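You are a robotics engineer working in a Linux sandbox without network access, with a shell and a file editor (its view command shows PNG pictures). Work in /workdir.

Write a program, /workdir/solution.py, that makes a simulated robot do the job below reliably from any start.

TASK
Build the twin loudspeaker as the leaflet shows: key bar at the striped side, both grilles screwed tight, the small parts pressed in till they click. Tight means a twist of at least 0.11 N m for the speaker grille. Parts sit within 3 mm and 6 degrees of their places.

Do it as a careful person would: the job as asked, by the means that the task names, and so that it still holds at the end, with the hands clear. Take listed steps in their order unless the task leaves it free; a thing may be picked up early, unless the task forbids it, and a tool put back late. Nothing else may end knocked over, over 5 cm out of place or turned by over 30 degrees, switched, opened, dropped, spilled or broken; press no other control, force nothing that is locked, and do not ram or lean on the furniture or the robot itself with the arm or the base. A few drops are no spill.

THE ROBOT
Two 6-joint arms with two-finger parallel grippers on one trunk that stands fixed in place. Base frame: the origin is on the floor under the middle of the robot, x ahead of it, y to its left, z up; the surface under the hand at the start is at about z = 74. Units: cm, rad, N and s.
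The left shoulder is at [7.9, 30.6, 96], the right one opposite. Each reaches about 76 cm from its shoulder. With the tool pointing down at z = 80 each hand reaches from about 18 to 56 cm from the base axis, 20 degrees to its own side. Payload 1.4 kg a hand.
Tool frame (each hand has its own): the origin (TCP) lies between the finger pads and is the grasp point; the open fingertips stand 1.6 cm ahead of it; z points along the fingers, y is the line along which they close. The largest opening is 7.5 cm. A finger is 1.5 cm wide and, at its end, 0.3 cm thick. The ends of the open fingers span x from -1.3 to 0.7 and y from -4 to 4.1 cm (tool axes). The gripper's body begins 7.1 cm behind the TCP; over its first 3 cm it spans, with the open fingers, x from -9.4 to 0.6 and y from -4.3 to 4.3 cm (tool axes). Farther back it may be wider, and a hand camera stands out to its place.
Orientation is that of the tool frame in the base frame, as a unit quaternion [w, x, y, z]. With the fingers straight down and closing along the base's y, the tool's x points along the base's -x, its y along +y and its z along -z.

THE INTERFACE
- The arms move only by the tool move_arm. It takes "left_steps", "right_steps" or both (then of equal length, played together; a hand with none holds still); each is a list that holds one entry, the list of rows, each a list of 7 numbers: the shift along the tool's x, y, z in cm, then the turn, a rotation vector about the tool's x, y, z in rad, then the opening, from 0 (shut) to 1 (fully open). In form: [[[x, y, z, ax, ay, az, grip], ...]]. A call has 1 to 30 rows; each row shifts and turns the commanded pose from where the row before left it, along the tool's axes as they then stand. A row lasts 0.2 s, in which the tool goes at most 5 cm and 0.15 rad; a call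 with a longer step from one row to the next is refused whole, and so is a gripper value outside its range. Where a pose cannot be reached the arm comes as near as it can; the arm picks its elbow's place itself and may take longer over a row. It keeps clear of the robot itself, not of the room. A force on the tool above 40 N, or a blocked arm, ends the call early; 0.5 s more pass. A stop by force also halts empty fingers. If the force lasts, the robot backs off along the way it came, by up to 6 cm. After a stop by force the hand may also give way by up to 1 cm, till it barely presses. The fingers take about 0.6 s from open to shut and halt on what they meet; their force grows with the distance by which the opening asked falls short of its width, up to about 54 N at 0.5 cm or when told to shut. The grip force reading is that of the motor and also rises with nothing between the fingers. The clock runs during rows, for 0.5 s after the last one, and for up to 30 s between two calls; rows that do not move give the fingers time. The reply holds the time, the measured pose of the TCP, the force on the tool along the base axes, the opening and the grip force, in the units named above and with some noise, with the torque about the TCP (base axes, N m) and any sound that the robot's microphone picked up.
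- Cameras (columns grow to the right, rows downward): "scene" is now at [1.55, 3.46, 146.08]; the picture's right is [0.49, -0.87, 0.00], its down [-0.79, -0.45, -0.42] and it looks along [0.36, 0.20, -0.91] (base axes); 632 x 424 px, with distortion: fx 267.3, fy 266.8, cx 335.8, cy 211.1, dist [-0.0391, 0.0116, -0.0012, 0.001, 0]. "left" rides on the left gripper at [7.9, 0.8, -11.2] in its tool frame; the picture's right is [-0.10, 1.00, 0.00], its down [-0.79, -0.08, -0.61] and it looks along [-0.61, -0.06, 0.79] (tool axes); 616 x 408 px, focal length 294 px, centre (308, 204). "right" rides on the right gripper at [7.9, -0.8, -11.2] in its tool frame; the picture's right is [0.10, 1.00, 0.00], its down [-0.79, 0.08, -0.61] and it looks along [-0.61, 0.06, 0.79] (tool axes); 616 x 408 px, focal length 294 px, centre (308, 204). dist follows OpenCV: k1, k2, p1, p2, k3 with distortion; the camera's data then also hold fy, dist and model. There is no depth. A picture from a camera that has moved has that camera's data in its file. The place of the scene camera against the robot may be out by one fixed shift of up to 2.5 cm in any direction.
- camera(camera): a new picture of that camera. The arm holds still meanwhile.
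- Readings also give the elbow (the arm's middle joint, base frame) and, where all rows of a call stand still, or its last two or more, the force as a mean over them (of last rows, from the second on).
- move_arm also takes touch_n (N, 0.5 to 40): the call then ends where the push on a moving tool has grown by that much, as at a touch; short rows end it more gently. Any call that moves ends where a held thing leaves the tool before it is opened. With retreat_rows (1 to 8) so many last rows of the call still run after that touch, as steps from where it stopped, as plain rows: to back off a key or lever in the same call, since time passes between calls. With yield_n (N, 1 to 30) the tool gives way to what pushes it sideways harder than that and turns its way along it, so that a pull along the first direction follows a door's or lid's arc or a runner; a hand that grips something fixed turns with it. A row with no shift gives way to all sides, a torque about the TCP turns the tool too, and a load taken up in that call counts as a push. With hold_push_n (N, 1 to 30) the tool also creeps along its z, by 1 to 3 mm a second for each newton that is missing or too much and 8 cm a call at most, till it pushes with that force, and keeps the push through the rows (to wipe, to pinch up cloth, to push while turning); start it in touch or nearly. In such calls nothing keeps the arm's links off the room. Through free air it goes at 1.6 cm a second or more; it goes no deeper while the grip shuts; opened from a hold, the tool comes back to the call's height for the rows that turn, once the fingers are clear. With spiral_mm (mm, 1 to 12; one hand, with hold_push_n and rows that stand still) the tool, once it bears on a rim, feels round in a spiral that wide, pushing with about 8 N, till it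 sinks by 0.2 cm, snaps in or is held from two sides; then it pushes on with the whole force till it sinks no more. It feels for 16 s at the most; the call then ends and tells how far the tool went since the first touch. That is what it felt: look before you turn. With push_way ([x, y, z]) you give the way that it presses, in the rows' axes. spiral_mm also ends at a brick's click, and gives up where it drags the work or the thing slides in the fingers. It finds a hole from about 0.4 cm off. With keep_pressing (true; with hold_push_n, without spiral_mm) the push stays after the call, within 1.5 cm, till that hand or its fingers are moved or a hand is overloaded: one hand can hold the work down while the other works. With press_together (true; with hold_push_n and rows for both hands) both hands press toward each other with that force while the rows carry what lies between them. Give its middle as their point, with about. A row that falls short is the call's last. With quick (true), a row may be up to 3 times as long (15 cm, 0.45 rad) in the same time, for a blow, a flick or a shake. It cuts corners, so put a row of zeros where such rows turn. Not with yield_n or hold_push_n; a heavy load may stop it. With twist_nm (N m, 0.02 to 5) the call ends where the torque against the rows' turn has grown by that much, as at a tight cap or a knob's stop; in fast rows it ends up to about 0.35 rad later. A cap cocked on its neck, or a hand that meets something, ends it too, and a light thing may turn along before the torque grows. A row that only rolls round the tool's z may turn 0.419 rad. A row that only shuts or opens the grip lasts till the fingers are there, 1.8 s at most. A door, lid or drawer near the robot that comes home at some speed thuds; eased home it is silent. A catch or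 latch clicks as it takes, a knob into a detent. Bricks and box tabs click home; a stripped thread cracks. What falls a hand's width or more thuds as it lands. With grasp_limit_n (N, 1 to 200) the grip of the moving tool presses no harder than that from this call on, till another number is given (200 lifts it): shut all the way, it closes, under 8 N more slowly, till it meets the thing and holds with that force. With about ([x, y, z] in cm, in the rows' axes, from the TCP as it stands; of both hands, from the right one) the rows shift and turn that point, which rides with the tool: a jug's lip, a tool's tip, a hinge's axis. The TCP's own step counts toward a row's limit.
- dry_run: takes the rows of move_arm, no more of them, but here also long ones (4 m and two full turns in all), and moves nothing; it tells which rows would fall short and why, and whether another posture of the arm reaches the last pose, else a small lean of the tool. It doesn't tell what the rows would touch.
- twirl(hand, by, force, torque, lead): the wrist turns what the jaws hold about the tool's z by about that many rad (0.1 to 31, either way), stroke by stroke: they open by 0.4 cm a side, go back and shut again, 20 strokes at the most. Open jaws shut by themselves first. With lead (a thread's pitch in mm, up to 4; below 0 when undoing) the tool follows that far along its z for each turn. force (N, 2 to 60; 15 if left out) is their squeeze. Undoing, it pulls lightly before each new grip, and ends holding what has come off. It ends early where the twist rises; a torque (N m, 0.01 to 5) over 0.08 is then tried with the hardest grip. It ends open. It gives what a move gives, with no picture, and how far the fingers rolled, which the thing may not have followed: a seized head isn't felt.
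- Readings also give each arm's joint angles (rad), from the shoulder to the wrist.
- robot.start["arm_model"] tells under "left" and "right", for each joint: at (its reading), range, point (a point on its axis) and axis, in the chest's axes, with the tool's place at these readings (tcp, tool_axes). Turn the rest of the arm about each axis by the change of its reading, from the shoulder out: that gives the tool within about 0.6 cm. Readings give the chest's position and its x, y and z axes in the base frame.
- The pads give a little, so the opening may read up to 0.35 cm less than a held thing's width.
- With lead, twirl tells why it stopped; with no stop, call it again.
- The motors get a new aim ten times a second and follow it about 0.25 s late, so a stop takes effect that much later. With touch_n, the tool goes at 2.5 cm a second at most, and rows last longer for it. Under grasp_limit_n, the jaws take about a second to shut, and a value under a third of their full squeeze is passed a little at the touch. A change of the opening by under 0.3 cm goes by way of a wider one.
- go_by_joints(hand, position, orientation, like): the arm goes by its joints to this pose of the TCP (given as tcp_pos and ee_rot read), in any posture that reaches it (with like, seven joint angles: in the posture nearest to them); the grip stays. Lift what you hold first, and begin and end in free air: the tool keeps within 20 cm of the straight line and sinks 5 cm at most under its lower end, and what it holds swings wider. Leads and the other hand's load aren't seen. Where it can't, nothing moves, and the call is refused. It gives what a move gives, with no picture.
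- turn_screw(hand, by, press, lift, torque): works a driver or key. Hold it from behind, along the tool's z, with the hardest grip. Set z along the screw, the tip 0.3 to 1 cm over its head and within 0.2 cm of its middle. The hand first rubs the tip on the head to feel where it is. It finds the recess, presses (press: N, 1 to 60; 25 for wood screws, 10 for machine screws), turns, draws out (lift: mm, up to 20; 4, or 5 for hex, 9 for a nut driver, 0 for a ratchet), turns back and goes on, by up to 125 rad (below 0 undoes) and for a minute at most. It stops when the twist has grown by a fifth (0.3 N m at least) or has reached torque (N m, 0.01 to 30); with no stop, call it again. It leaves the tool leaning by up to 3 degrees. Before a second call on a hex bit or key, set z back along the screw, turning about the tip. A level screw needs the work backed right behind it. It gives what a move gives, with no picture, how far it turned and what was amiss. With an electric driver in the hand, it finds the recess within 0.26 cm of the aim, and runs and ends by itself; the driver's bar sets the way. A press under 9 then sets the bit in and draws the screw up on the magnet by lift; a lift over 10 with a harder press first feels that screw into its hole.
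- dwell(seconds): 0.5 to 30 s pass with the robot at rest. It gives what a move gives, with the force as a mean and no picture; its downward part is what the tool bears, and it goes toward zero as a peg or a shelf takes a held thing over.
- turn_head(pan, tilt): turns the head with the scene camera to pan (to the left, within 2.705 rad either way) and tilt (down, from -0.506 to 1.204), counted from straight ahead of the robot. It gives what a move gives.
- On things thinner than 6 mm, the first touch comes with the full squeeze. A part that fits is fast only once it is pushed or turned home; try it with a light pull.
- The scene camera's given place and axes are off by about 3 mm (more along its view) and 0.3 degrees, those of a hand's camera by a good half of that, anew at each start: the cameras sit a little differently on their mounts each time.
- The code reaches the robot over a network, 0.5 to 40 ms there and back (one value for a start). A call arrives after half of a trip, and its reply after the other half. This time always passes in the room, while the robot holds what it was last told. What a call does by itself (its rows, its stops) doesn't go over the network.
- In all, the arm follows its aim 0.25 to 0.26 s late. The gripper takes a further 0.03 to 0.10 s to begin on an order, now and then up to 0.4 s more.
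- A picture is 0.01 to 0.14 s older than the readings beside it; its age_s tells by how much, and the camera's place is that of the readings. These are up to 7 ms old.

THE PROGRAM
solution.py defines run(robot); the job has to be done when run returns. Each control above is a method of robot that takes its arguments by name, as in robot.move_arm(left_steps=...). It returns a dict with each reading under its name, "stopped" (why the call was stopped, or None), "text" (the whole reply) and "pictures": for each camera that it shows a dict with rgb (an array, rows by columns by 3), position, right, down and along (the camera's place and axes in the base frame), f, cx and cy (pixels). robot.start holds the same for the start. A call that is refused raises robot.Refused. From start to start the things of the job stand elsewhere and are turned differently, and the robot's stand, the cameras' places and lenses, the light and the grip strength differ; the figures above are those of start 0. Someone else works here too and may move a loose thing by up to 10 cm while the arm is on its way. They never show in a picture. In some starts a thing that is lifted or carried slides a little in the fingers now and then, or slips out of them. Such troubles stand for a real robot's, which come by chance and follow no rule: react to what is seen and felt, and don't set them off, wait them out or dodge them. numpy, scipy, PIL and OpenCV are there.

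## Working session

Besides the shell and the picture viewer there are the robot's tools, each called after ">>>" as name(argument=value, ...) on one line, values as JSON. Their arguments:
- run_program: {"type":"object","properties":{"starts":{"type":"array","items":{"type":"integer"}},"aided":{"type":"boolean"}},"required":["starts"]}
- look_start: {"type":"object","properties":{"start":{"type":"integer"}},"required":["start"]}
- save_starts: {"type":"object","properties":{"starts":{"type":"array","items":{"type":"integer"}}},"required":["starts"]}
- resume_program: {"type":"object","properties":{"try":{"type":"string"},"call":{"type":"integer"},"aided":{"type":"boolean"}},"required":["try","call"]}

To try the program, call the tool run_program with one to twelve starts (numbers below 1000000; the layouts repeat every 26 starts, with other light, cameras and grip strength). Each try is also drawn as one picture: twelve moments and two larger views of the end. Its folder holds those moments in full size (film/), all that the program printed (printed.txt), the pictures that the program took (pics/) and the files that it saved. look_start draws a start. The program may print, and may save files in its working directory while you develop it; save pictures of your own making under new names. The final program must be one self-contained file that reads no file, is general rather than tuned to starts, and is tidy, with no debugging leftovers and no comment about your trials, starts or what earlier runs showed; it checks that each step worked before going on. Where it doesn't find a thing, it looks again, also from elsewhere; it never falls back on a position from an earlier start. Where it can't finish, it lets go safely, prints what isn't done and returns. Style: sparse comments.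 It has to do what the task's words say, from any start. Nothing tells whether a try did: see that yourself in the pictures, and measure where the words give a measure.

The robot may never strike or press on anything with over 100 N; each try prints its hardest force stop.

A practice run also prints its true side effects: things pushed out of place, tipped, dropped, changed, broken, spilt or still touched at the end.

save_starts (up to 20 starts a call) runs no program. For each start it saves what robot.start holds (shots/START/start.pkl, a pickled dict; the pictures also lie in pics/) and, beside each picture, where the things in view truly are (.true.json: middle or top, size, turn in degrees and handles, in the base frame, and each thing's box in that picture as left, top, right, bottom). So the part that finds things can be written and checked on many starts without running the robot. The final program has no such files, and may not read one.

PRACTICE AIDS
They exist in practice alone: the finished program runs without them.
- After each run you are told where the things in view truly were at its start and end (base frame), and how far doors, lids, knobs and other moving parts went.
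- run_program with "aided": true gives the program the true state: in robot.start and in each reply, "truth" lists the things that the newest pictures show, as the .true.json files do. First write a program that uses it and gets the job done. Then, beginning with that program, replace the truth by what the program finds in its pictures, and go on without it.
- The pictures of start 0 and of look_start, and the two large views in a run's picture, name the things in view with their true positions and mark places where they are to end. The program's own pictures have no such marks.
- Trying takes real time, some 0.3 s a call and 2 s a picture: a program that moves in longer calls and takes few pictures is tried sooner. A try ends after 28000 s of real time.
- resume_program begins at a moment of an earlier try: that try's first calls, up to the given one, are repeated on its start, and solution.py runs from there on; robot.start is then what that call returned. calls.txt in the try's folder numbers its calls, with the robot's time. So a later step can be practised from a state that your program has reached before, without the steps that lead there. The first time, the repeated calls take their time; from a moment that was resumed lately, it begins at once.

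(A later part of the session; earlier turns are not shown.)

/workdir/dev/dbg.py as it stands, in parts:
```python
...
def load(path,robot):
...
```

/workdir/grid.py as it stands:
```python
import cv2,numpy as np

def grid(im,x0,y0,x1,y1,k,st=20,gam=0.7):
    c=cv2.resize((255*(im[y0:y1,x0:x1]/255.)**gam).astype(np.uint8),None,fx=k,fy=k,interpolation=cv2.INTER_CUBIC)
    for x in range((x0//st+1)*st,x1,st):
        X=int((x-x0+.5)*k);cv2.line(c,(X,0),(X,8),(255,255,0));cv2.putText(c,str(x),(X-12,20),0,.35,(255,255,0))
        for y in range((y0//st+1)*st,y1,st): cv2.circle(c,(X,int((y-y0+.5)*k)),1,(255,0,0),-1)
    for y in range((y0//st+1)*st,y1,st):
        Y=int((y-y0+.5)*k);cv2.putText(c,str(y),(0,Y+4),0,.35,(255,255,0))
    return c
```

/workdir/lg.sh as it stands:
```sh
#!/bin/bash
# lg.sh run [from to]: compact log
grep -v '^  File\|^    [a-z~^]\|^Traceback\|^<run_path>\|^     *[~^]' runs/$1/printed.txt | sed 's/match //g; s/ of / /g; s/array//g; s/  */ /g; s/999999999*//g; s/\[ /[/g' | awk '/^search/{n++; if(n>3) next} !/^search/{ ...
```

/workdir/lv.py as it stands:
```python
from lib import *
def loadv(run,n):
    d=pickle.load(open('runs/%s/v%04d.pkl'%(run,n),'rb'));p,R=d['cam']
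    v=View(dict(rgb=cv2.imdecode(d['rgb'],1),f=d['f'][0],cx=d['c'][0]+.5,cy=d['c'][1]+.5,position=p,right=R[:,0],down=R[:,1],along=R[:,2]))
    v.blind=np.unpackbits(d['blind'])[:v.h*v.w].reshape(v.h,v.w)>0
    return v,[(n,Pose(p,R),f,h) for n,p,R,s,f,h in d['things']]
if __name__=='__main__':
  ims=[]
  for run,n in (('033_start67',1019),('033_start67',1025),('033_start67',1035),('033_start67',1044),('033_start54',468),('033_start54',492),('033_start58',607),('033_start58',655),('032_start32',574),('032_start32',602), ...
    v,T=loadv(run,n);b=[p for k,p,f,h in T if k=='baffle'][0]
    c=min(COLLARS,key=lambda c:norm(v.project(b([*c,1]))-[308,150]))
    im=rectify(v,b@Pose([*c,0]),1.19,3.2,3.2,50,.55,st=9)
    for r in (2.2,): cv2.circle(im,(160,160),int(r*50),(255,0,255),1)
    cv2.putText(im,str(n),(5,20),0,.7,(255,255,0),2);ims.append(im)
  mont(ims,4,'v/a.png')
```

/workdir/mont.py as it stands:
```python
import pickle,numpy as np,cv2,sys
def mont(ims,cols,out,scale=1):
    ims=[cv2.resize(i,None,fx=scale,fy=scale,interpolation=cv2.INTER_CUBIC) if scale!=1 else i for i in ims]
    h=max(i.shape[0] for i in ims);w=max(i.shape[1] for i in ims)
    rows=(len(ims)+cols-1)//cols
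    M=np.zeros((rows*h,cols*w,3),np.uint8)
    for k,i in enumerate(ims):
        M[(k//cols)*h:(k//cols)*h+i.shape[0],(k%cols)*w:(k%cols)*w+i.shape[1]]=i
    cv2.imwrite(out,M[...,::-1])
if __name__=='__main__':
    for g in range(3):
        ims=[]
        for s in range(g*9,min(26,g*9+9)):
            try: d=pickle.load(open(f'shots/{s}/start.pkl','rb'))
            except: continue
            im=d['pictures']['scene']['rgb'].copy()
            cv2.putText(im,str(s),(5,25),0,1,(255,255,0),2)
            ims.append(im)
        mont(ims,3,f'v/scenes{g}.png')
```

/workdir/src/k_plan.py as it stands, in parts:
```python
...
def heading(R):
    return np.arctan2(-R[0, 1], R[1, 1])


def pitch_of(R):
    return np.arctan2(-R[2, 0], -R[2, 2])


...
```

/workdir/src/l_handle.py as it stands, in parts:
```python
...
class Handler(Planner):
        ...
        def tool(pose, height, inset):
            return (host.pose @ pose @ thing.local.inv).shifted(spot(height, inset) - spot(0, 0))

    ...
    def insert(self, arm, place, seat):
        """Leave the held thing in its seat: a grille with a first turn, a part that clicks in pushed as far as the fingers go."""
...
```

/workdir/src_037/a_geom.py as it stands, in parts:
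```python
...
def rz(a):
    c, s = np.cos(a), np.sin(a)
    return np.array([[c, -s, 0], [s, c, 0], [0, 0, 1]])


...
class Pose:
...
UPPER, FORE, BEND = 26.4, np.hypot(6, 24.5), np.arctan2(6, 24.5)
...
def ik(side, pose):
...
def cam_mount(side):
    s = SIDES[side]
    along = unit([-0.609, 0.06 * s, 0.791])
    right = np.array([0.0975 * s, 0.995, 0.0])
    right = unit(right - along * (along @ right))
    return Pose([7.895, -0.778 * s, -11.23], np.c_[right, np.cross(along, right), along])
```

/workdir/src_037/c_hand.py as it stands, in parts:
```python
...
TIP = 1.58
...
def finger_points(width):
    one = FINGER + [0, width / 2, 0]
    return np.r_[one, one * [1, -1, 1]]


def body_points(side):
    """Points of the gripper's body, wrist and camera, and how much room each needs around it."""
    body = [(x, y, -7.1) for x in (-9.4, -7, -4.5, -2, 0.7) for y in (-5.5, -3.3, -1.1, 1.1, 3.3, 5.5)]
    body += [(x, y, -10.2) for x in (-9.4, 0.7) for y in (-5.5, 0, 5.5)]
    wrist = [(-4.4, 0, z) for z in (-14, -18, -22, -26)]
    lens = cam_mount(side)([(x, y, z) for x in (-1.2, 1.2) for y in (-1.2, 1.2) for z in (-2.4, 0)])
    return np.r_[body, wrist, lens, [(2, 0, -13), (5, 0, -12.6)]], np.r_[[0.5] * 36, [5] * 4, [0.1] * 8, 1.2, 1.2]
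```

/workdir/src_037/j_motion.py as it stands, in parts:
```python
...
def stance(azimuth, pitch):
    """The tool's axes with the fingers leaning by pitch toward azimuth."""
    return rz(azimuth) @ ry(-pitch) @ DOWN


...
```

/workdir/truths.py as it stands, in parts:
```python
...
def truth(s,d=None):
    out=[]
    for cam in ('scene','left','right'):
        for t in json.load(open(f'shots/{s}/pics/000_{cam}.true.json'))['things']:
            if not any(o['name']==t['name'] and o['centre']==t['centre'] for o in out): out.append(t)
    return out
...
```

```bash
cd /workdir && W=170 ./lg.sh 041_start142 | sed -n '/shift radio/,/failed radio/p' | head -50; echo ======; W=170 ./lg.sh 041_start139 | sed -n '/shift driver at 7/,/failed driver/p' | head -40; echo =====;  W=170 ./lg.sh 041_start143 | sed -n '/shift driver at 7/,/state driver/p' | head -12
```

```text
shift radio at 77.3, -34.2 right pitch 56 [44. 16. 74.] tilt 0
 grip miss [-0.12 0.19 -1.1 ] width 0.0 2.24 31.2 311
Looking for the radio again.
 312
search ['radio'] [78. -33. 74.8] 5.14
 rethink radio [78.76 -34.11] 32 1 m0.41 margin 4 14 ['0.41/0.41'] [('rivet', 88)]
 rethink radio [78.82 -34.17] 37 2 m0.53 margin 21 42 ['0.52/0.42', '0.54/0.48'] [('rivet', 84)]
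 rethink rivet [78.63 -33.55] 180 1 m0.56 margin 1 8 ['0.56/-0.19'] [('white', 64)]
 rethink radio [78.18 -34.23] 35 1 m0.58 margin 5 17 ['0.58/0.38'] [('rivet', 88)]
 rethink rivet [78.38 -34.48] 89 2 m0.64 margin 5 23 ['0.65/-0.09', '0.62/-0.20'] [('rivet', 91)]
 rethink radio [78.79 -34.19] 38 3 m0.49 margin 10 43 ['0.42/0.43', '0.47/0.29', '0.55/0.52'] [('rivet', 93)]
 rethink radio [78.74 -34.21] 36 1 m0.43 margin 3 12 ['0.43/0.42'] [('rivet', 88)]
 rethink radio [78.82 -33.97] 34 2 m0.50 margin 8 29 ['0.54/0.43', '0.45/0.32'] [('rivet', 91)]
 rethink radio [78.83 -34.2 ] 38 3 m0.54 margin 23 54 ['0.55/0.38', '0.46/0.32', '0.58/0.53'] [('rivet', 83)]
 rethink rivet [77.87 -34.75] 88 1 m0.60 margin 0 10 ['0.60/-0.12'] [('radio', 38)]
 rethink rivet [77.88 -34.73] 88 1 m0.65 margin 4 13 ['0.65/-0.10'] [('red', 0)]
 rethink radio [78.82 -34.16] 37 2 m0.50 margin 0 19 ['0.40/-0.51', '0.56/0.52'] [('rivet', 92)]
 rethink radio [78.94 -34.01] 34 3 m0.48 margin 2 28 ['0.39/-0.51', '0.55/0.49', '0.44/0.29'] [('rivet', 91)]
shift radio at 78.9, -34.0 right pitch 60 [44. 15.43 74.09] tilt 38
 grip miss [-0.66 0.51 -0.54] width 0.0 2.24 23.0 356
Looking for the radio again.
 357
search ['radio'] [78. -33. 74.8] 5.08
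 rethink radio [79.59 -34.48] 36 1 m0.59 margin 18 26 ['0.59/0.54'] [('white', 64)]
 rethink radio [79.57 -34.58] 37 2 m0.57 margin 28 49 ['0.59/0.54', '0.54/0.57'] [('rivet', 89)]
 rethink radio [79.42 -34.58] 37 1 m0.56 margin 12 23 ['0.56/0.54'] [('rivet', 91)]
 rethink radio [79.36 -34.6 ] 38 2 m0.56 margin 25 46 ['0.56/0.52', '0.57/0.52'] [('rivet', 91)]
 rethink radio [79.56 -34.59] 37 1 m0.59 margin 25 25 ['0.59/0.56'] []
 rethink radio [79.13 -34.54] 38 2 m0.59 margin 28 51 ['0.59/0.55', '0.60/0.56'] [('rivet', 94)]
 rethink radio [79.48 -34.56] 37 1 m0.61 margin 26 26 ['0.61/0.58'] []
 rethink radio [79.3 -34.5] 36 2 m0.58 margin 29 50 ['0.61/0.57', '0.56/0.53'] [('rivet', 92)]
 rethink radio [79.41 -34.57] 36 1 m0.59 margin 12 24 ['0.59/0.55'] [('rivet', 92)]
 rethink radio [79.18 -34.63] 37 2 m0.59 margin 30 47 ['0.59/0.53', '0.59/0.53'] [('rivet', 91)]
Trying again: no way to fit the radio.
 378
 rethink radio [79.49 -34.57] 37 1 m0.60 margin 25 25 ['0.60/0.57'] []
 rethink radio [79.2 -34.56] 38 2 m0.58 margin 29 49 ['0.60/0.55', '0.57/0.53'] [('rivet', 92)]
 rethink radio [79.47 -34.61] 37 1 m0.60 margin 26 26 ['0.60/0.57'] []
 rethink radio [79.12 -34.54] 37 2 m0.60 margin 50 50 ['0.60/0.58', '0.60/0.55'] []
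 rethink radio [79.31 -34.55] 37 1 m0.60 margin 15 25 ['0.60/0.54'] [('rivet', 91)]
 rethink radio [79.16 -34.62] 37 2 m0.60 margin 33 50 ['0.60/0.55', '0.60/0.55'] [('rivet', 90)]
 rethink radio [79.35 -34.6 ] 37 1 m0.59 margin 14 25 ['0.59/0.54'] [('rivet', 92)]
 rethink radio [79.1 -34.55] 37 2 m0.59 margin 34 51 ['0.59/0.54', '0.59/0.58'] [('rivet', 91)]
Trying again: no way to fit the radio.
 397
 rethink radio [79.36 -34.57] 37 1 m0.57 margin 17 24 ['0.57/0.55'] [('white', 90)]
 rethink radio [79.15 -34.52] 37 2 m0.58 margin 33 49 ['0.57/0.55', '0.59/0.57'] [('white', 61)]
 rethink radio [79.42 -34.61] 37 1 m0.59 margin 12 25 ['0.59/0.55'] [('rivet', 92)]
 rethink radio [79.19 -34.56] 37 2 m0.57 margin 22 48 ['0.59/0.55', '0.55/0.55'] [('rivet', 92)]
 rethink radio [79.17 -34.61] 37 1 m0.58 margin 16 23 ['0.58/0.54'] [('rivet', 92)]
======
shift driver at 77.1, -8.7 right pitch 61 [34. -2. 74.] tilt 0
 grip miss [0.46 0.11 -0.83] width 0.0 4.12616238168107 0.0 571
Looking for the driver again.
 572
search ['driver'] [75. -9. 74.8] 4.73
 rethink driver [78.48 -8.29] 0 1 m0.82 margin 53 77 ['0.82/0.48'] [('driver', 62)]
 rethink driver [78.44 -8.29] 0 2 m0.79 margin 84 148 ['0.82/0.48', '0.75/0.54'] [('driver', 68)]
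 rethink driver [78.45 -8.28] 0 1 m0.73 margin 40 75 ['0.73/0.55'] [('driver', 68)]
 rethink driver [78.45 -8.31] 0 2 m0.74 margin 76 145 ['0.73/0.55', '0.74/0.56'] [('driver', 68)]
 rethink driver [78.44 -8.29] 0 1 m0.76 margin 46 79 ['0.76/0.56'] [('driver', 68)]
 rethink driver [78.43 -8.28] 0 2 m0.76 margin 84 150 ['0.76/0.56', '0.76/0.53'] [('driver', 69)]
 rethink driver [78.42 -8.31] 0 1 m0.74 margin 43 76 ['0.74/0.54'] [('driver', 68)]
 rethink driver [78.44 -8.3 ] 0 2 m0.75 margin 76 146 ['0.75/0.54', '0.75/0.54'] [('driver', 67)]
 rethink driver [78.46 -8.31] 0 1 m0.76 margin 48 75 ['0.76/0.50'] [('driver', 180)]
 rethink driver [78.44 -8.31] 0 2 m0.77 margin 81 148 ['0.76/0.50', '0.78/0.55'] [('driver', 68)]
Trying again: no way to fit the driver.
 593
 rethink driver [78.41 -8.29] 0 1 m0.75 margin 42 75 ['0.75/0.52'] [('driver', 67)]
 rethink driver [78.46 -8.28] 0 2 m0.74 margin 76 143 ['0.75/0.52', '0.73/0.53'] [('driver', 68)]
 rethink driver [78.41 -8.29] 0 1 m0.74 margin 42 78 ['0.74/0.57'] [('driver', 69)]
 rethink driver [78.48 -8.3 ] 0 2 m0.75 margin 80 151 ['0.74/0.57', '0.76/0.57'] [('driver', 68)]
 rethink driver [78.45 -8.31] 0 1 m0.77 margin 43 78 ['0.77/0.53'] [('driver', 68)]
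 rethink driver [78.48 -8.29] 0 2 m0.77 margin 79 148 ['0.77/0.53', '0.76/0.55'] [('driver', 69)]
 rethink driver [78.45 -8.3 ] 0 1 m0.75 margin 42 79 ['0.75/0.57'] [('driver', 69)]
 rethink driver [78.46 -8.31] 0 2 m0.76 margin 79 150 ['0.75/0.57', '0.77/0.55'] [('driver', 68)]
Trying again: no way to fit the driver.
 612
 rethink driver [78.42 -8.27] 0 1 m0.72 margin 42 76 ['0.72/0.56'] [('driver', 69)]
 rethink driver [78.48 -8.3 ] 0 2 m0.73 margin 78 144 ['0.72/0.56', '0.74/0.53'] [('driver', 69)]
 rethink driver [78.45 -8.27] 0 1 m0.73 margin 41 77 ['0.73/0.55'] [('driver', 67)]
 rethink driver [78.46 -8.29] 0 2 m0.73 margin 76 146 ['0.73/0.55', '0.74/0.54'] [('driver', 70)]
 rethink driver [78.45 -8.29] 0 1 m0.73 margin 42 77 ['0.73/0.56'] [('driver', 69)]
 rethink driver [78.48 -8.28] 0 2 m0.74 margin 78 148 ['0.73/0.56', '0.75/0.55'] [('driver', 69)]
 rethink driver [78.46 -8.27] 0 1 m0.74 margin 44 74 ['0.74/0.52'] [('driver', 68)]
 rethink driver [78.48 -8.29] 0 2 m0.75 margin 79 147 ['0.74/0.52', '0.76/0.57'] [('driver', 68)]
Trying again: no way to fit the driver.
 629
 rethink driver [78.46 -8.28] 0 1 m0.79 margin 46 82 ['0.79/0.56'] [('driver', 68)]
 rethink driver [78.49 -8.28] 0 2 m0.78 margin 87 156 ['0.79/0.56', '0.78/0.56'] [('driver', 71)]
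 rethink driver [78.44 -8.28] 0 1 m0.78 margin 43 79 ['0.78/0.53'] [('driver', 68)]
=====
shift driver at 78.5, -34.7 right pitch 61 [36. -6. 74.] tilt 0
 grip miss [0.29 -0.74 0.04] width 4.27 4.4 22.2 631
 held 0.85 85 3 [2.49 0.01 2.73] [0.38 0.19 42.49] 637
 set down [-0.04 0.02 -0.41] [0.66 -0.69 0.09]
fit driver at 36.0, -6.0 left pitch 10 cost 0.7 short 0.3
 grip miss [1.46 -0.1 -0.12] width 4.3 4.4 21.0 658
 hosts [0.94 150, 0.79 153] [0, 5] held 0.80 90 0 [0.81 0.02 4.24] [0.24 -0.15 75.11] 662
 hosts [0.89 179, 0.86 130] [2, 4] held 0.70 82 2 [0.83 0.02 4.24] [0.57 -0.09 75.03] 666
 hosts [0.90 178, 0.84 136] [0, 2] held 0.67 82 0 [0.83 0.02 4.24] [0.47 -0.21 74.75] 668
 aligned [-0.63 0.04 6.79] [0.44 0.18 -0.63] 668
 lowered [1.84 -0.83 4.64] [0.32 -0.22 -0.61] to 1.629803701714513 669
 bore 3 [1.78 -0.82 4.5 ] [0. 0.2 2.8] 670
```

```bash
cd /workdir && cat truths.py | head -30; python - <<'EOF'
from truths import truth
import numpy as np
for s in range(26):
    out=[]
    for t in truth(s):
        c=np.array(t['centre'][:2]);d=min(np.hypot(c[0]-6,c[1]-y) for y in(30,-30))
        if d>66: out.append('%s %.1f (%.0f,%.0f) y%.0f'%(t['name'].split()[-1] if 'button' not in t['name'] else t['name'][:3],d,c[0],c[1],t['yaw']))
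    print(s,len(truth(s)),out)
EOF
```

```text
import json,numpy as np
def truth(s,d=None):
    out=[]
    for cam in ('scene','left','right'):
        for t in json.load(open(f'shots/{s}/pics/000_{cam}.true.json'))['things']:
            if not any(o['name']==t['name'] and o['centre']==t['centre'] for o in out): out.append(t)
    return out
if __name__=='__main__':
  for s in range(26):
    T=truth(s)
    far=sorted([(round(min(np.hypot(t['centre'][0]-6,t['centre'][1]-y) for y in (30,-30))),t['name'].split()[-1]) for t in T])[::-1][:3]
    c=[t for t in T if t['name']=='speaker case']
    print(s,len(T),c and (c[0]['centre'][:2],c[0]['yaw']),[(t['name'],t['tilt'],t['centre'][2]) for t in T if t.get('tilt',0)>2 ],far)
  print(set(t['name'] for s in range(26) for t in truth(s)))
0 16 []
1 16 ['driver 67.0 (72,-44) y152']
2 16 []
3 16 ['grille 67.0 (73,-25) y14']
4 16 ['pack 68.4 (71,52) y-24', 'module 72.4 (74,-4) y28']
5 16 []
6 16 []
7 16 []
8 16 []
9 16 ['driver 74.3 (77,-8) y-32', 'tweeter 66.2 (66,-1) y82']
10 16 ['module 67.0 (72,-22) y112']
11 16 ['driver 68.5 (74,-32) y-165', 'rivet 66.8 (72,-18) y133']
12 16 ['module 71.8 (78,-34) y137']
13 16 ['driver 72.3 (78,-35) y87']
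14 16 []
15 16 []
16 16 []
17 16 []
18 16 ['pad 72.3 (78,41) y54']
19 16 ['driver 67.9 (74,-27) y80']
20 16 []
21 16 []
22 16 ['pad 69.2 (75,38) y129', 'rivet 71.5 (72,-2) y-148']
23 16 []
24 16 ['rivet 66.6 (66,-0) y-77']
25 16 ['pad 73.6 (66,73) y44']
```

```bash
cd /workdir && cat ov.py zz.py off.py; ls runs/041_start139/v05[67]*.pkl runs/041_start142/v03[01]*.pkl
```

```text
import sys,glob,cv2,numpy as np
from mont import mont
d=glob.glob('runs/'+sys.argv[1])[0]
fs=[]
for a in sys.argv[2:]:
    if '-' in a:
        lo,hi=map(int,a.split('-'));fs+=[f for f in sorted(glob.glob(d+'/o*.jpg')) if lo<=int(f[-8:-4])<=hi]
    else: fs.append(d+'/o%04d.jpg'%int(a))
ims=[cv2.imread(f)[...,::-1] for f in fs]
n=len(ims);cols=1 if n==1 else 2 if n<=6 else 3
mont(ims,cols,'v/a.png',1 if n<=6 else 0.7)
print(n)
# zz.py run x0 y0 x1 y1 (flipped picture px) n n n : raw and overlay crops
import sys,glob,cv2,numpy as np,pickle
from mont import mont
d=glob.glob('runs/'+sys.argv[1])[0];x0,y0,x1,y1=map(int,sys.argv[2:6]);ims=[];k=min(380/(x1-x0),420/(y1-y0))
for a in sys.argv[6:]:
    n=min((int(f[-8:-4]) for f in glob.glob(d+'/o*.jpg')),key=lambda n:abs(n-int(a)))
    raw=cv2.imdecode(pickle.load(open(d+'/v%04d.pkl'%n,'rb'))['rgb'],1)[:300][::-1,::-1]
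    raw=(255*(raw/255.)**.75).astype(np.uint8);o=cv2.imread(d+'/o%04d.jpg'%n)[...,::-1]
    a=cv2.resize(raw[y0:y1,x0:x1],None,fx=k,fy=k,interpolation=cv2.INTER_CUBIC);b=cv2.resize(o[y0*3//2:y1*3//2,x0*3//2:x1*3//2],a.shape[1::-1],interpolation=cv2.INTER_CUBIC)
    im=np.vstack([a,b]);cv2.putText(im,str(n),(5,20),0,.7,(255,255,0),2);ims.append(im)
mont(ims,min(len(ims),6),'v/a.png')
from lv import *
exec(open('dev/dbg.py').read())
class Dummy:
    n=0;Refused=Exception
def state(run,n): return load('/workdir/runs/%s/state_%d.pkl'%(run,n),Dummy())
class Still:
    def place_camera(s,v): pass
def wview(W,run,n):
    v,T=loadv(run,n);v.owner=W.arms[0] if pickle.load(open('runs/%s/v%04d.pkl'%(run,n),'rb'))['side']=='left' else W.arms[1]
    W.mask_robot=lambda view:None
    return v,T
import json
def pic(run,name):
    d=json.load(open('runs/%s/pics/%s.json'%(run,name)));d['rgb']=cv2.imread('runs/%s/pics/%s.png'%(run,name))[...,::-1];return d
rawview=_view;Arm.view=_view
runs/041_start139/v0566.pkl
runs/041_start139/v0570.pkl
runs/041_start139/v0575.pkl
runs/041_start139/v0577.pkl
runs/041_start139/v0579.pkl
runs/041_start142/v0302.pkl
runs/041_start142/v0307.pkl
runs/041_start142/v0310.pkl
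runs/041_start142/v0315.pkl
runs/041_start142/v0317.pkl
runs/041_start142/v0319.pkl
```

```bash
cd /workdir && python - <<'EOF'
import cv2,numpy as np
from mont import mont
fs=['041_start139/o0566','041_start139/o0570','041_start142/o0307','041_start142/o0310']
mont([cv2.imread('runs/%s.jpg'%f)[...,::-1] for f in fs],2,'v/a.png',1)
EOF
grep -n '^ *57[012]\|^ *31[012]' runs/041_start139/calls.txt runs/041_start142/calls.txt | cut -c1-250; W=200 ./lg.sh 041_start134 | grep -A4 'shift radio\|shift battery' | head -20
```

```text
runs/041_start139/calls.txt:310:310 559.1 s go_by_joints
runs/041_start139/calls.txt:311:311 559.1 s camera
runs/041_start139/calls.txt:312:312 560.4 s move_arm
runs/041_start139/calls.txt:570:570 881.3 s camera
runs/041_start139/calls.txt:571:571 885.9 s move_arm
runs/041_start139/calls.txt:572:572 887.5 s move_arm
runs/041_start142/calls.txt:310:310 462.0 s camera
runs/041_start142/calls.txt:311:311 466.2 s move_arm
runs/041_start142/calls.txt:312:312 467.7 s move_arm
runs/041_start142/calls.txt:570:570 860.2 s move_arm
runs/041_start142/calls.txt:571:571 860.9 s move_arm
runs/041_start142/calls.txt:572:572 861.6 s move_arm
shift battery at 72.0, 51.8 left pitch 54 [48. 26. 74.] tilt 0
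 grip miss [-0.43 0.66 0.38] width 3.65 3.7 22.4 253
 held 0.49 47 13 [0.35 -0.01 3.2 ] [5.43 0.03 179.83] 259
 set down [-0.75 -0.74 -0.51] [-0.02 -0.11 -0.03]
fit battery at 48.6, 25.9 left pitch 10 cost 0.2 short 0.0
--
shift radio at 73.8, -4.7 right pitch 56 [44. -34. 74.] tilt 0
 grip miss [2.33 0.5 -0.13] width 2.43 2.24 22.0 355
 held 0.19 88 4 [0.92 0. 2.23] [-0.05 0.38 0.28] shown 87/87 360
 set down [-0.94 0.92 -1.53] [-0.14 -0.24 0.23]
fit radio at 44.0, -33.7 right pitch 10 cost 0.2 short 0.0
```

View /workdir/v/a.png

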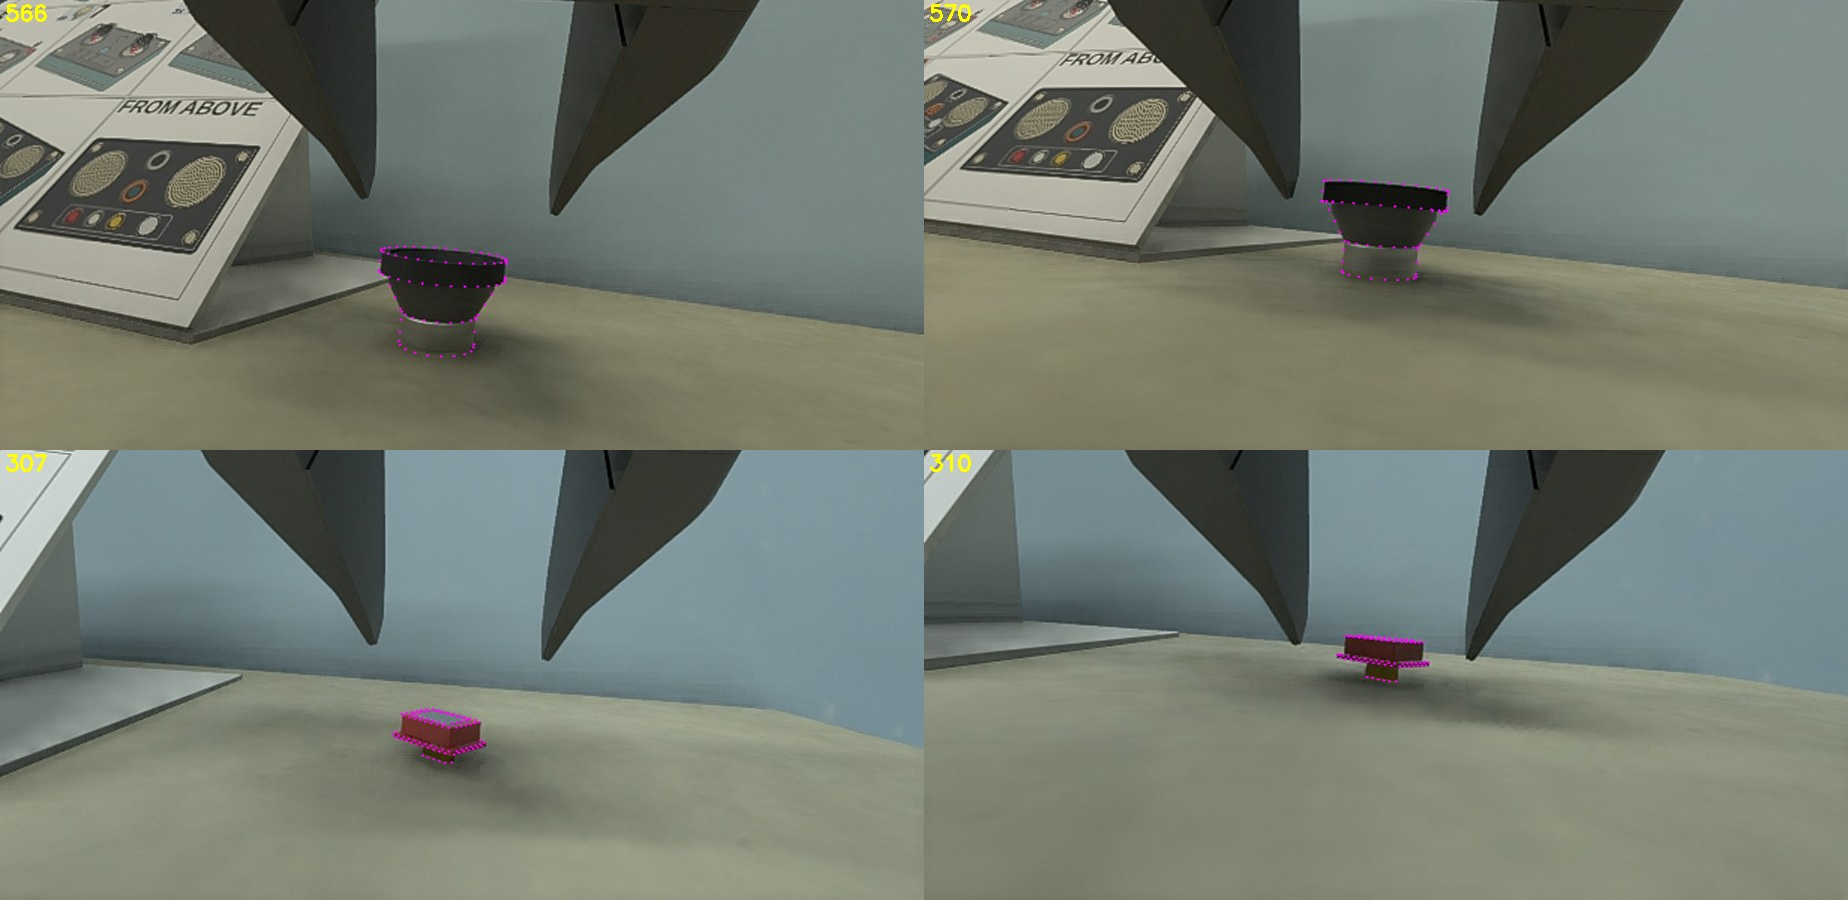

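```bash
cd /workdir && cat > r1.py <<'EOF'
from lib import *
np.set_printoptions(precision=2,suppress=True)
body,room=body_points('right')
def best(h,roll,w,e=0.13):
    out=(0,)
    for p in np.arange(0.8,1.5,0.01):
        R=stance(0,p)@rz(roll)
        F=finger_points(w)
        z=74+h-(R@[0.05,0,1.42])[2]
        gap=(Pose([0,0,z],R)(body)[:,2]-room).min()-74
        fg=Pose([0,0,z],R)(F)[:,2].min()-74
        if gap<0: continue
        lo,hi=60,90
        for _ in range(14):
            m=(lo+hi)/2;q=ik('right',Pose([m,-30,z],R))
            if q is not None and q[2]>BEND+e: lo=m
            else: hi=m
        out=max(out,(round(lo-6+(R@[0.05,0,TIP])[0],2),round(np.degrees(p)),round(fg,2),round(np.degrees(np.arcsin(abs(R[2,1]))))))
    return out
for h,w in ((2.7,4.4),(1.65,1.4),(1.2,2.4),(0.8,2.6)):
    print('h',h,'w',w)
    for roll in (0,0.2,-0.2,0.4,-0.4,0.6,-0.6,0.8,-0.8,1.57,-1.57): print('   ',roll,best(h,roll,w))
EOF
python r1.py; python - <<'EOF'
import sys;sys.path.insert(0,'/workdir')
from off import *
for run,st,n in (('041_start139',559,570),('041_start142',None,310)):
    d=pickle.load(open('runs/%s/v%04d.pkl'%(run,n),'rb'));tool=Pose(*d['cam'])@cam_mount('right').inv
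    print(run,tool.p,np.degrees(pitch_of(tool.R)),np.degrees(heading(tool.R)),np.degrees(np.arcsin(tool.R[2,1])),'cam',d['cam'][0],'tip',tool([0.05,0,TIP]),[(t[0],t[1]) for t in d['things'] if t[1][0]>76 and t[0]!='leaflet'])
EOF
```

```text
h 2.7 w 4.4
    0 (np.float64(73.74), 61, np.float64(2.14), 0)
    0.2 (np.float64(73.78), 61, np.float64(1.72), 10)
    -0.2 (np.float64(73.92), 62, np.float64(1.71), 10)
    0.4 (np.float64(74.01), 62, np.float64(1.33), 20)
    -0.4 (np.float64(74.42), 64, np.float64(1.31), 20)
    0.6 (np.float64(74.55), 64, np.float64(0.97), 30)
    -0.6 (np.float64(75.26), 67, np.float64(0.93), 31)
    0.8 (np.float64(75.39), 67, np.float64(0.65), 41)
    -0.8 (np.float64(76.0), 71, np.float64(0.6), 43)
    1.57 (np.float64(76.27), 69, np.float64(0.32), 69)
    -1.57 (np.float64(76.27), 69, np.float64(0.32), 69)
h 1.65 w 1.4
    0 (np.float64(72.74), 58, np.float64(1.1), 0)
    0.2 (np.float64(72.78), 58, np.float64(0.94), 10)
    -0.2 (np.float64(72.94), 58, np.float64(0.94), 10)
    0.4 (np.float64(73.05), 58, np.float64(0.81), 19)
    -0.4 (np.float64(73.5), 60, np.float64(0.8), 20)
    0.6 (np.float64(73.65), 60, np.float64(0.7), 29)
    -0.6 (np.float64(74.32), 63, np.float64(0.68), 30)
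    0.8 (np.float64(74.49), 63, np.float64(0.61), 40)
    -0.8 (np.float64(75.34), 68, np.float64(0.58), 42)
    1.57 (np.float64(75.49), 64, np.float64(0.7), 64)
    -1.57 (np.float64(75.49), 64, np.float64(0.7), 64)
h 1.2 w 2.4
    0 (np.float64(72.39), 57, np.float64(0.65), 0)
    0.2 (np.float64(72.43), 57, np.float64(0.42), 10)
    -0.2 (np.float64(72.43), 57, np.float64(0.42), 10)
    0.4 (np.float64(72.54), 57, np.float64(0.21), 19)
    -0.4 (np.float64(73.01), 58, np.float64(0.19), 19)
    0.6 (np.float64(73.18), 58, np.float64(0.02), 29)
    -0.6 (np.float64(73.88), 61, np.float64(-0.01), 30)
    0.8 (np.float64(74.07), 61, np.float64(-0.14), 39)
    -0.8 (np.float64(74.98), 66, np.float64(-0.18), 41)
    1.57 (np.float64(75.01), 61, np.float64(-0.17), 61)
    -1.57 (np.float64(75.01), 61, np.float64(-0.17), 61)
h 0.8 w 2.6
    0 (np.float64(71.86), 55, np.float64(0.26), 0)
    0.2 (np.float64(71.9), 55, np.float64(0.01), 9)
    -0.2 (np.float64(72.07), 56, np.float64(0.01), 9)
    0.4 (np.float64(72.18), 56, np.float64(-0.22), 19)
    -0.4 (np.float64(72.67), 57, np.float64(-0.23), 19)
    0.6 (np.float64(72.84), 57, np.float64(-0.42), 28)
    -0.6 (np.float64(73.57), 60, np.float64(-0.45), 29)
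    0.8 (np.float64(73.77), 60, np.float64(-0.6), 38)
    -0.8 (np.float64(74.61), 64, np.float64(-0.63), 40)
    1.57 (np.float64(74.56), 58, np.float64(-0.63), 58)
    -1.57 (np.float64(74.56), 58, np.float64(-0.63), 58)
041_start139 [75.29 -9.32 77.62] 61.143626635077496 17.04686821250218 0.3310577314421628 cam [ 62.47 -14.05  76.12] tip [76.59 -8.91 76.81] [('driver', array([77.24, -8.66, 74.  ]))]
041_start142 [ 76.36 -34.08  76.2 ] 56.04108038021803 -6.638206370512951 0.019265270797276336 cam [ 62.64 -33.27  75.93] tip [ 77.64 -34.23  75.28] [('radio', array([ 77.45, -34.16,  74.  ]))]
```

```bash
cd /workdir && grep -n 'askew\|onset\|FAR_PITCHES' src/* | cut -c1-170; cat lib.py; cat sv.py | head -30
```

```text
src/k_plan.py:7:FAR_PITCHES = (0.7, 0.8, 0.88, 0.94, 0.98, 1.01, 1.04, 1.07, 1.1, 1.13)
src/k_plan.py:33:    The open hand may come at it askew, and leave it to the pads to turn it square."""
src/k_plan.py:35:    def __init__(self, arm, tool, point, width, cost, askew=Pose()):
src/k_plan.py:37:        self.strain, self.opening, self.askew = cost, None, askew
src/k_plan.py:40:    def onset(self):
src/k_plan.py:41:        return self.askew @ self.tool
src/k_plan.py:99:                        styles += [(skew, roll, share * spare, 1.42, FAR_PITCHES, 1 + 5 * abs(skew) + 6 * abs(roll) + share)
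src/k_plan.py:108:                            askew = Pose(spot, rz(skew) @ rotm(roll * R[:, 2])) @ Pose(-spot)
src/k_plan.py:111:                            cost = self.strain(arm, askew @ tool) + penalty + thing.kind.mass * 1.5 * norm((middle - thing.centre)[:2])
src/k_plan.py:113:                                out.append(Grip(arm, pose.inv @ tool, pose.inv(middle), chord, cost, pose.inv @ askew @ pose))
src/k_plan.py:125:        arm, tool = grip.arm, thing.pose @ grip.askew @ lifted
src/k_plan.py:126:        span, up = grip.width + norm(rotv(grip.askew.R)) * thing.kind.radius * 1.4, way_out(tool.R)
src/l_handle.py:31:        arm, up = grip.arm, way_out(thing.pose.R @ grip.onset.R)
src/l_handle.py:33:        self.travel(arm, (thing.pose @ grip.onset).shifted(3 * up), True)
src/l_handle.py:40:        point, middle = grip.tool.inv(grip.point), grip.askew(grip.point)
src/l_handle.py:43:            high = (thing.pose @ grip.onset).shifted(1.2 * up)
src/l_handle.py:48:            self.move_to(arm, (thing.pose @ grip.onset).shifted(0.35 * up))
src/l_handle.py:51:            arm.settle(thing.pose @ grip.onset, within, point=point, turn=0.02)
src/l_handle.py:69:        self.failed_grips.append((arm, thing.pose @ grip.onset))
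src/l_handle.py:73:        thing.local = thing.local @ grip.askew
src/l_handle.py:74:        thing.stir(norm(rotv(grip.askew.R)), 0)
src/l_handle.py:355:            raise Trouble("the %s sits askew" % thing.name)
import glob,pickle,time,sys
for _f in sorted(glob.glob('/workdir/src/*.py')): exec(compile(open(_f).read(),_f,'exec'))
from mont import mont
from grid import grid
np.set_printoptions(precision=2,suppress=True,linewidth=170)
def draw(view,items,k=2,box=None,gam=.7,flip=True):
    im=cv2.resize((255*(view.rgb/255.)**gam).astype(np.uint8),None,fx=k,fy=k,interpolation=cv2.INTER_CUBIC)
    for it in items:
        P,uv,n,w,cue=view.outline(*it)
        for u in uv: cv2.circle(im,tuple(np.rint(((u+.5)*k-.5)*8).astype(int)),6,(255,60,0),-1,cv2.LINE_AA,3)
    if box is not None:
        x0,y0,x1,y1=[int(max(0,b)*k) for b in box];im=im[y0:y1,x0:x1]
    return im[::-1,::-1].copy() if flip else im
def rectify(view,pose,z,hx,hy,k=60,gam=.7,st=1):
    xs=np.arange(-hx,hx,1/k);ys=np.arange(hy,-hy,-1/k)
    X,Y=np.meshgrid(xs,ys);uv=view.project(pose(np.stack([X,Y,np.full_like(X,z)],-1)))
    im=cv2.remap((255*(view.rgb/255.)**gam).astype(np.uint8),uv.astype(np.float32),None,cv2.INTER_CUBIC)
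    for x in np.arange(-int(hx),hx,st):
        for y in np.arange(-int(hy),hy,st):
            cv2.circle(im,(int(round((x+hx)*k)),int(round((hy-y)*k))),2 if x*y==0 else 1,(255,0,0),-1)
    return im
def bundle(make,th,views,poses,free,reaches=(4,3,2,2,1.5,1.5),psig=(1,1,1,.1,.1,.1),tsig=.2,others=None):
    th=dict(th);th0=dict(th);poses=list(poses);p0=list(poses);m=len(free)
    for reach in reaches:
        S=make(**th);D=[make(**{**th,k:th[k]+1e-5}) for k in free]
        N=m+6*len(views);H=np.zeros((N,N));b=np.zeros(N);rs=[]
        for i,(v,pose) in enumerate(zip(views,poses)):
            eye=pose.inv(v.cam.p);PA=S.edges(eye)[0]
            P,uv,n,w,cue=v.outline(S,pose,others[i] if others else ())
            from scipy.spatial import cKDTree
            idx=cKDTree(PA).query(P)[1]
            d,g=v.snap(uv,n,cue,reach);X=pose(P)
            dn=np.stack([((v.project(X+e*.01)-uv)*n).sum(1)*100 for e in np.eye(3)],1)
            J=np.zeros((len(P),N));J[:,m+6*i:m+6*i+6]=np.c_[dn,np.cross(X-pose.p,dn)]
            for j,Sd in enumerate(D):
                Pd=Sd.edges(eye)[0]
                if len(Pd)==len(PA): J[:,j]=((((Pd-PA)[idx]*1e5)@pose.R.T)*dn).sum(1)
            k=w*g*g/(g*g+25)/(1+(d/max(.5*reach,.6))**2)**2/.25
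            H+=J.T@(J*k[:,None]);b+=J.T@(k*d);rs.append((w*g*g/(g*g+4)*np.exp(-(d/.9)**2)).sum()/w.sum())
            I=prior_info(psig);H[m+6*i:m+6*i+6,m+6*i:m+6*i+6]+=I;b[m+6*i:m+6*i+6]+=I@p0[i].minus(pose)
        for j,k in enumerate(free): H[j,j]+=1/tsig**2;b[j]+=(th0[k]-th[k])/tsig**2
        x=np.linalg.solve(H,b)
        for j,k in enumerate(free): th[k]+=x[j]
        poses=[p.nudged(x[m+6*i:m+6*i+6]) for i,p in enumerate(poses)]
    sd=np.sqrt(np.diag(np.linalg.inv(H)))
    print('match',np.array(rs));print(', '.join(f'{k}={th[k]:.3f}({sd[j]:.3f})' for j,k in enumerate(free)))
    return th,poses
def hview(r,side,w=7.5):
    v=View(r['pictures'][side]);v.blind=gripper_mask(v,cam_mount(side),w);return v
from lib import *
def log(s): return pickle.load(open(glob.glob(f'runs/01[45]_start{s}/log.pkl')[0],'rb'))
def alltruth(L):
    T={}
    for tag,r in L:
        for t in r.get('truth',[]): T[(t['name'],tuple(t['centre']))]=t
    return list(T.values())
if __name__=='__main__':
    seen={}
    for s in range(12):
        L=log(s);T=alltruth(L);print(s,len(T),[(t['name'],t['tilt']) for t in T if t.get('tilt',0)>2])
        for t in T: seen.setdefault(t['name'],t)
    for k,t in seen.items(): print(k,t['size'],t['foot_top_z'],t['centre'],[x for x in t if x not in('name','size','centre','foot_top_z','yaw','box','tilt')])
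    L=log(4)
    mont([r['pictures'][tag]['rgb'] if tag=='scene' else r['pictures'][tag]['rgb'][::-1,::-1] for tag,r in L if tag in('scene','left','right')],3,'v/a.png')
```

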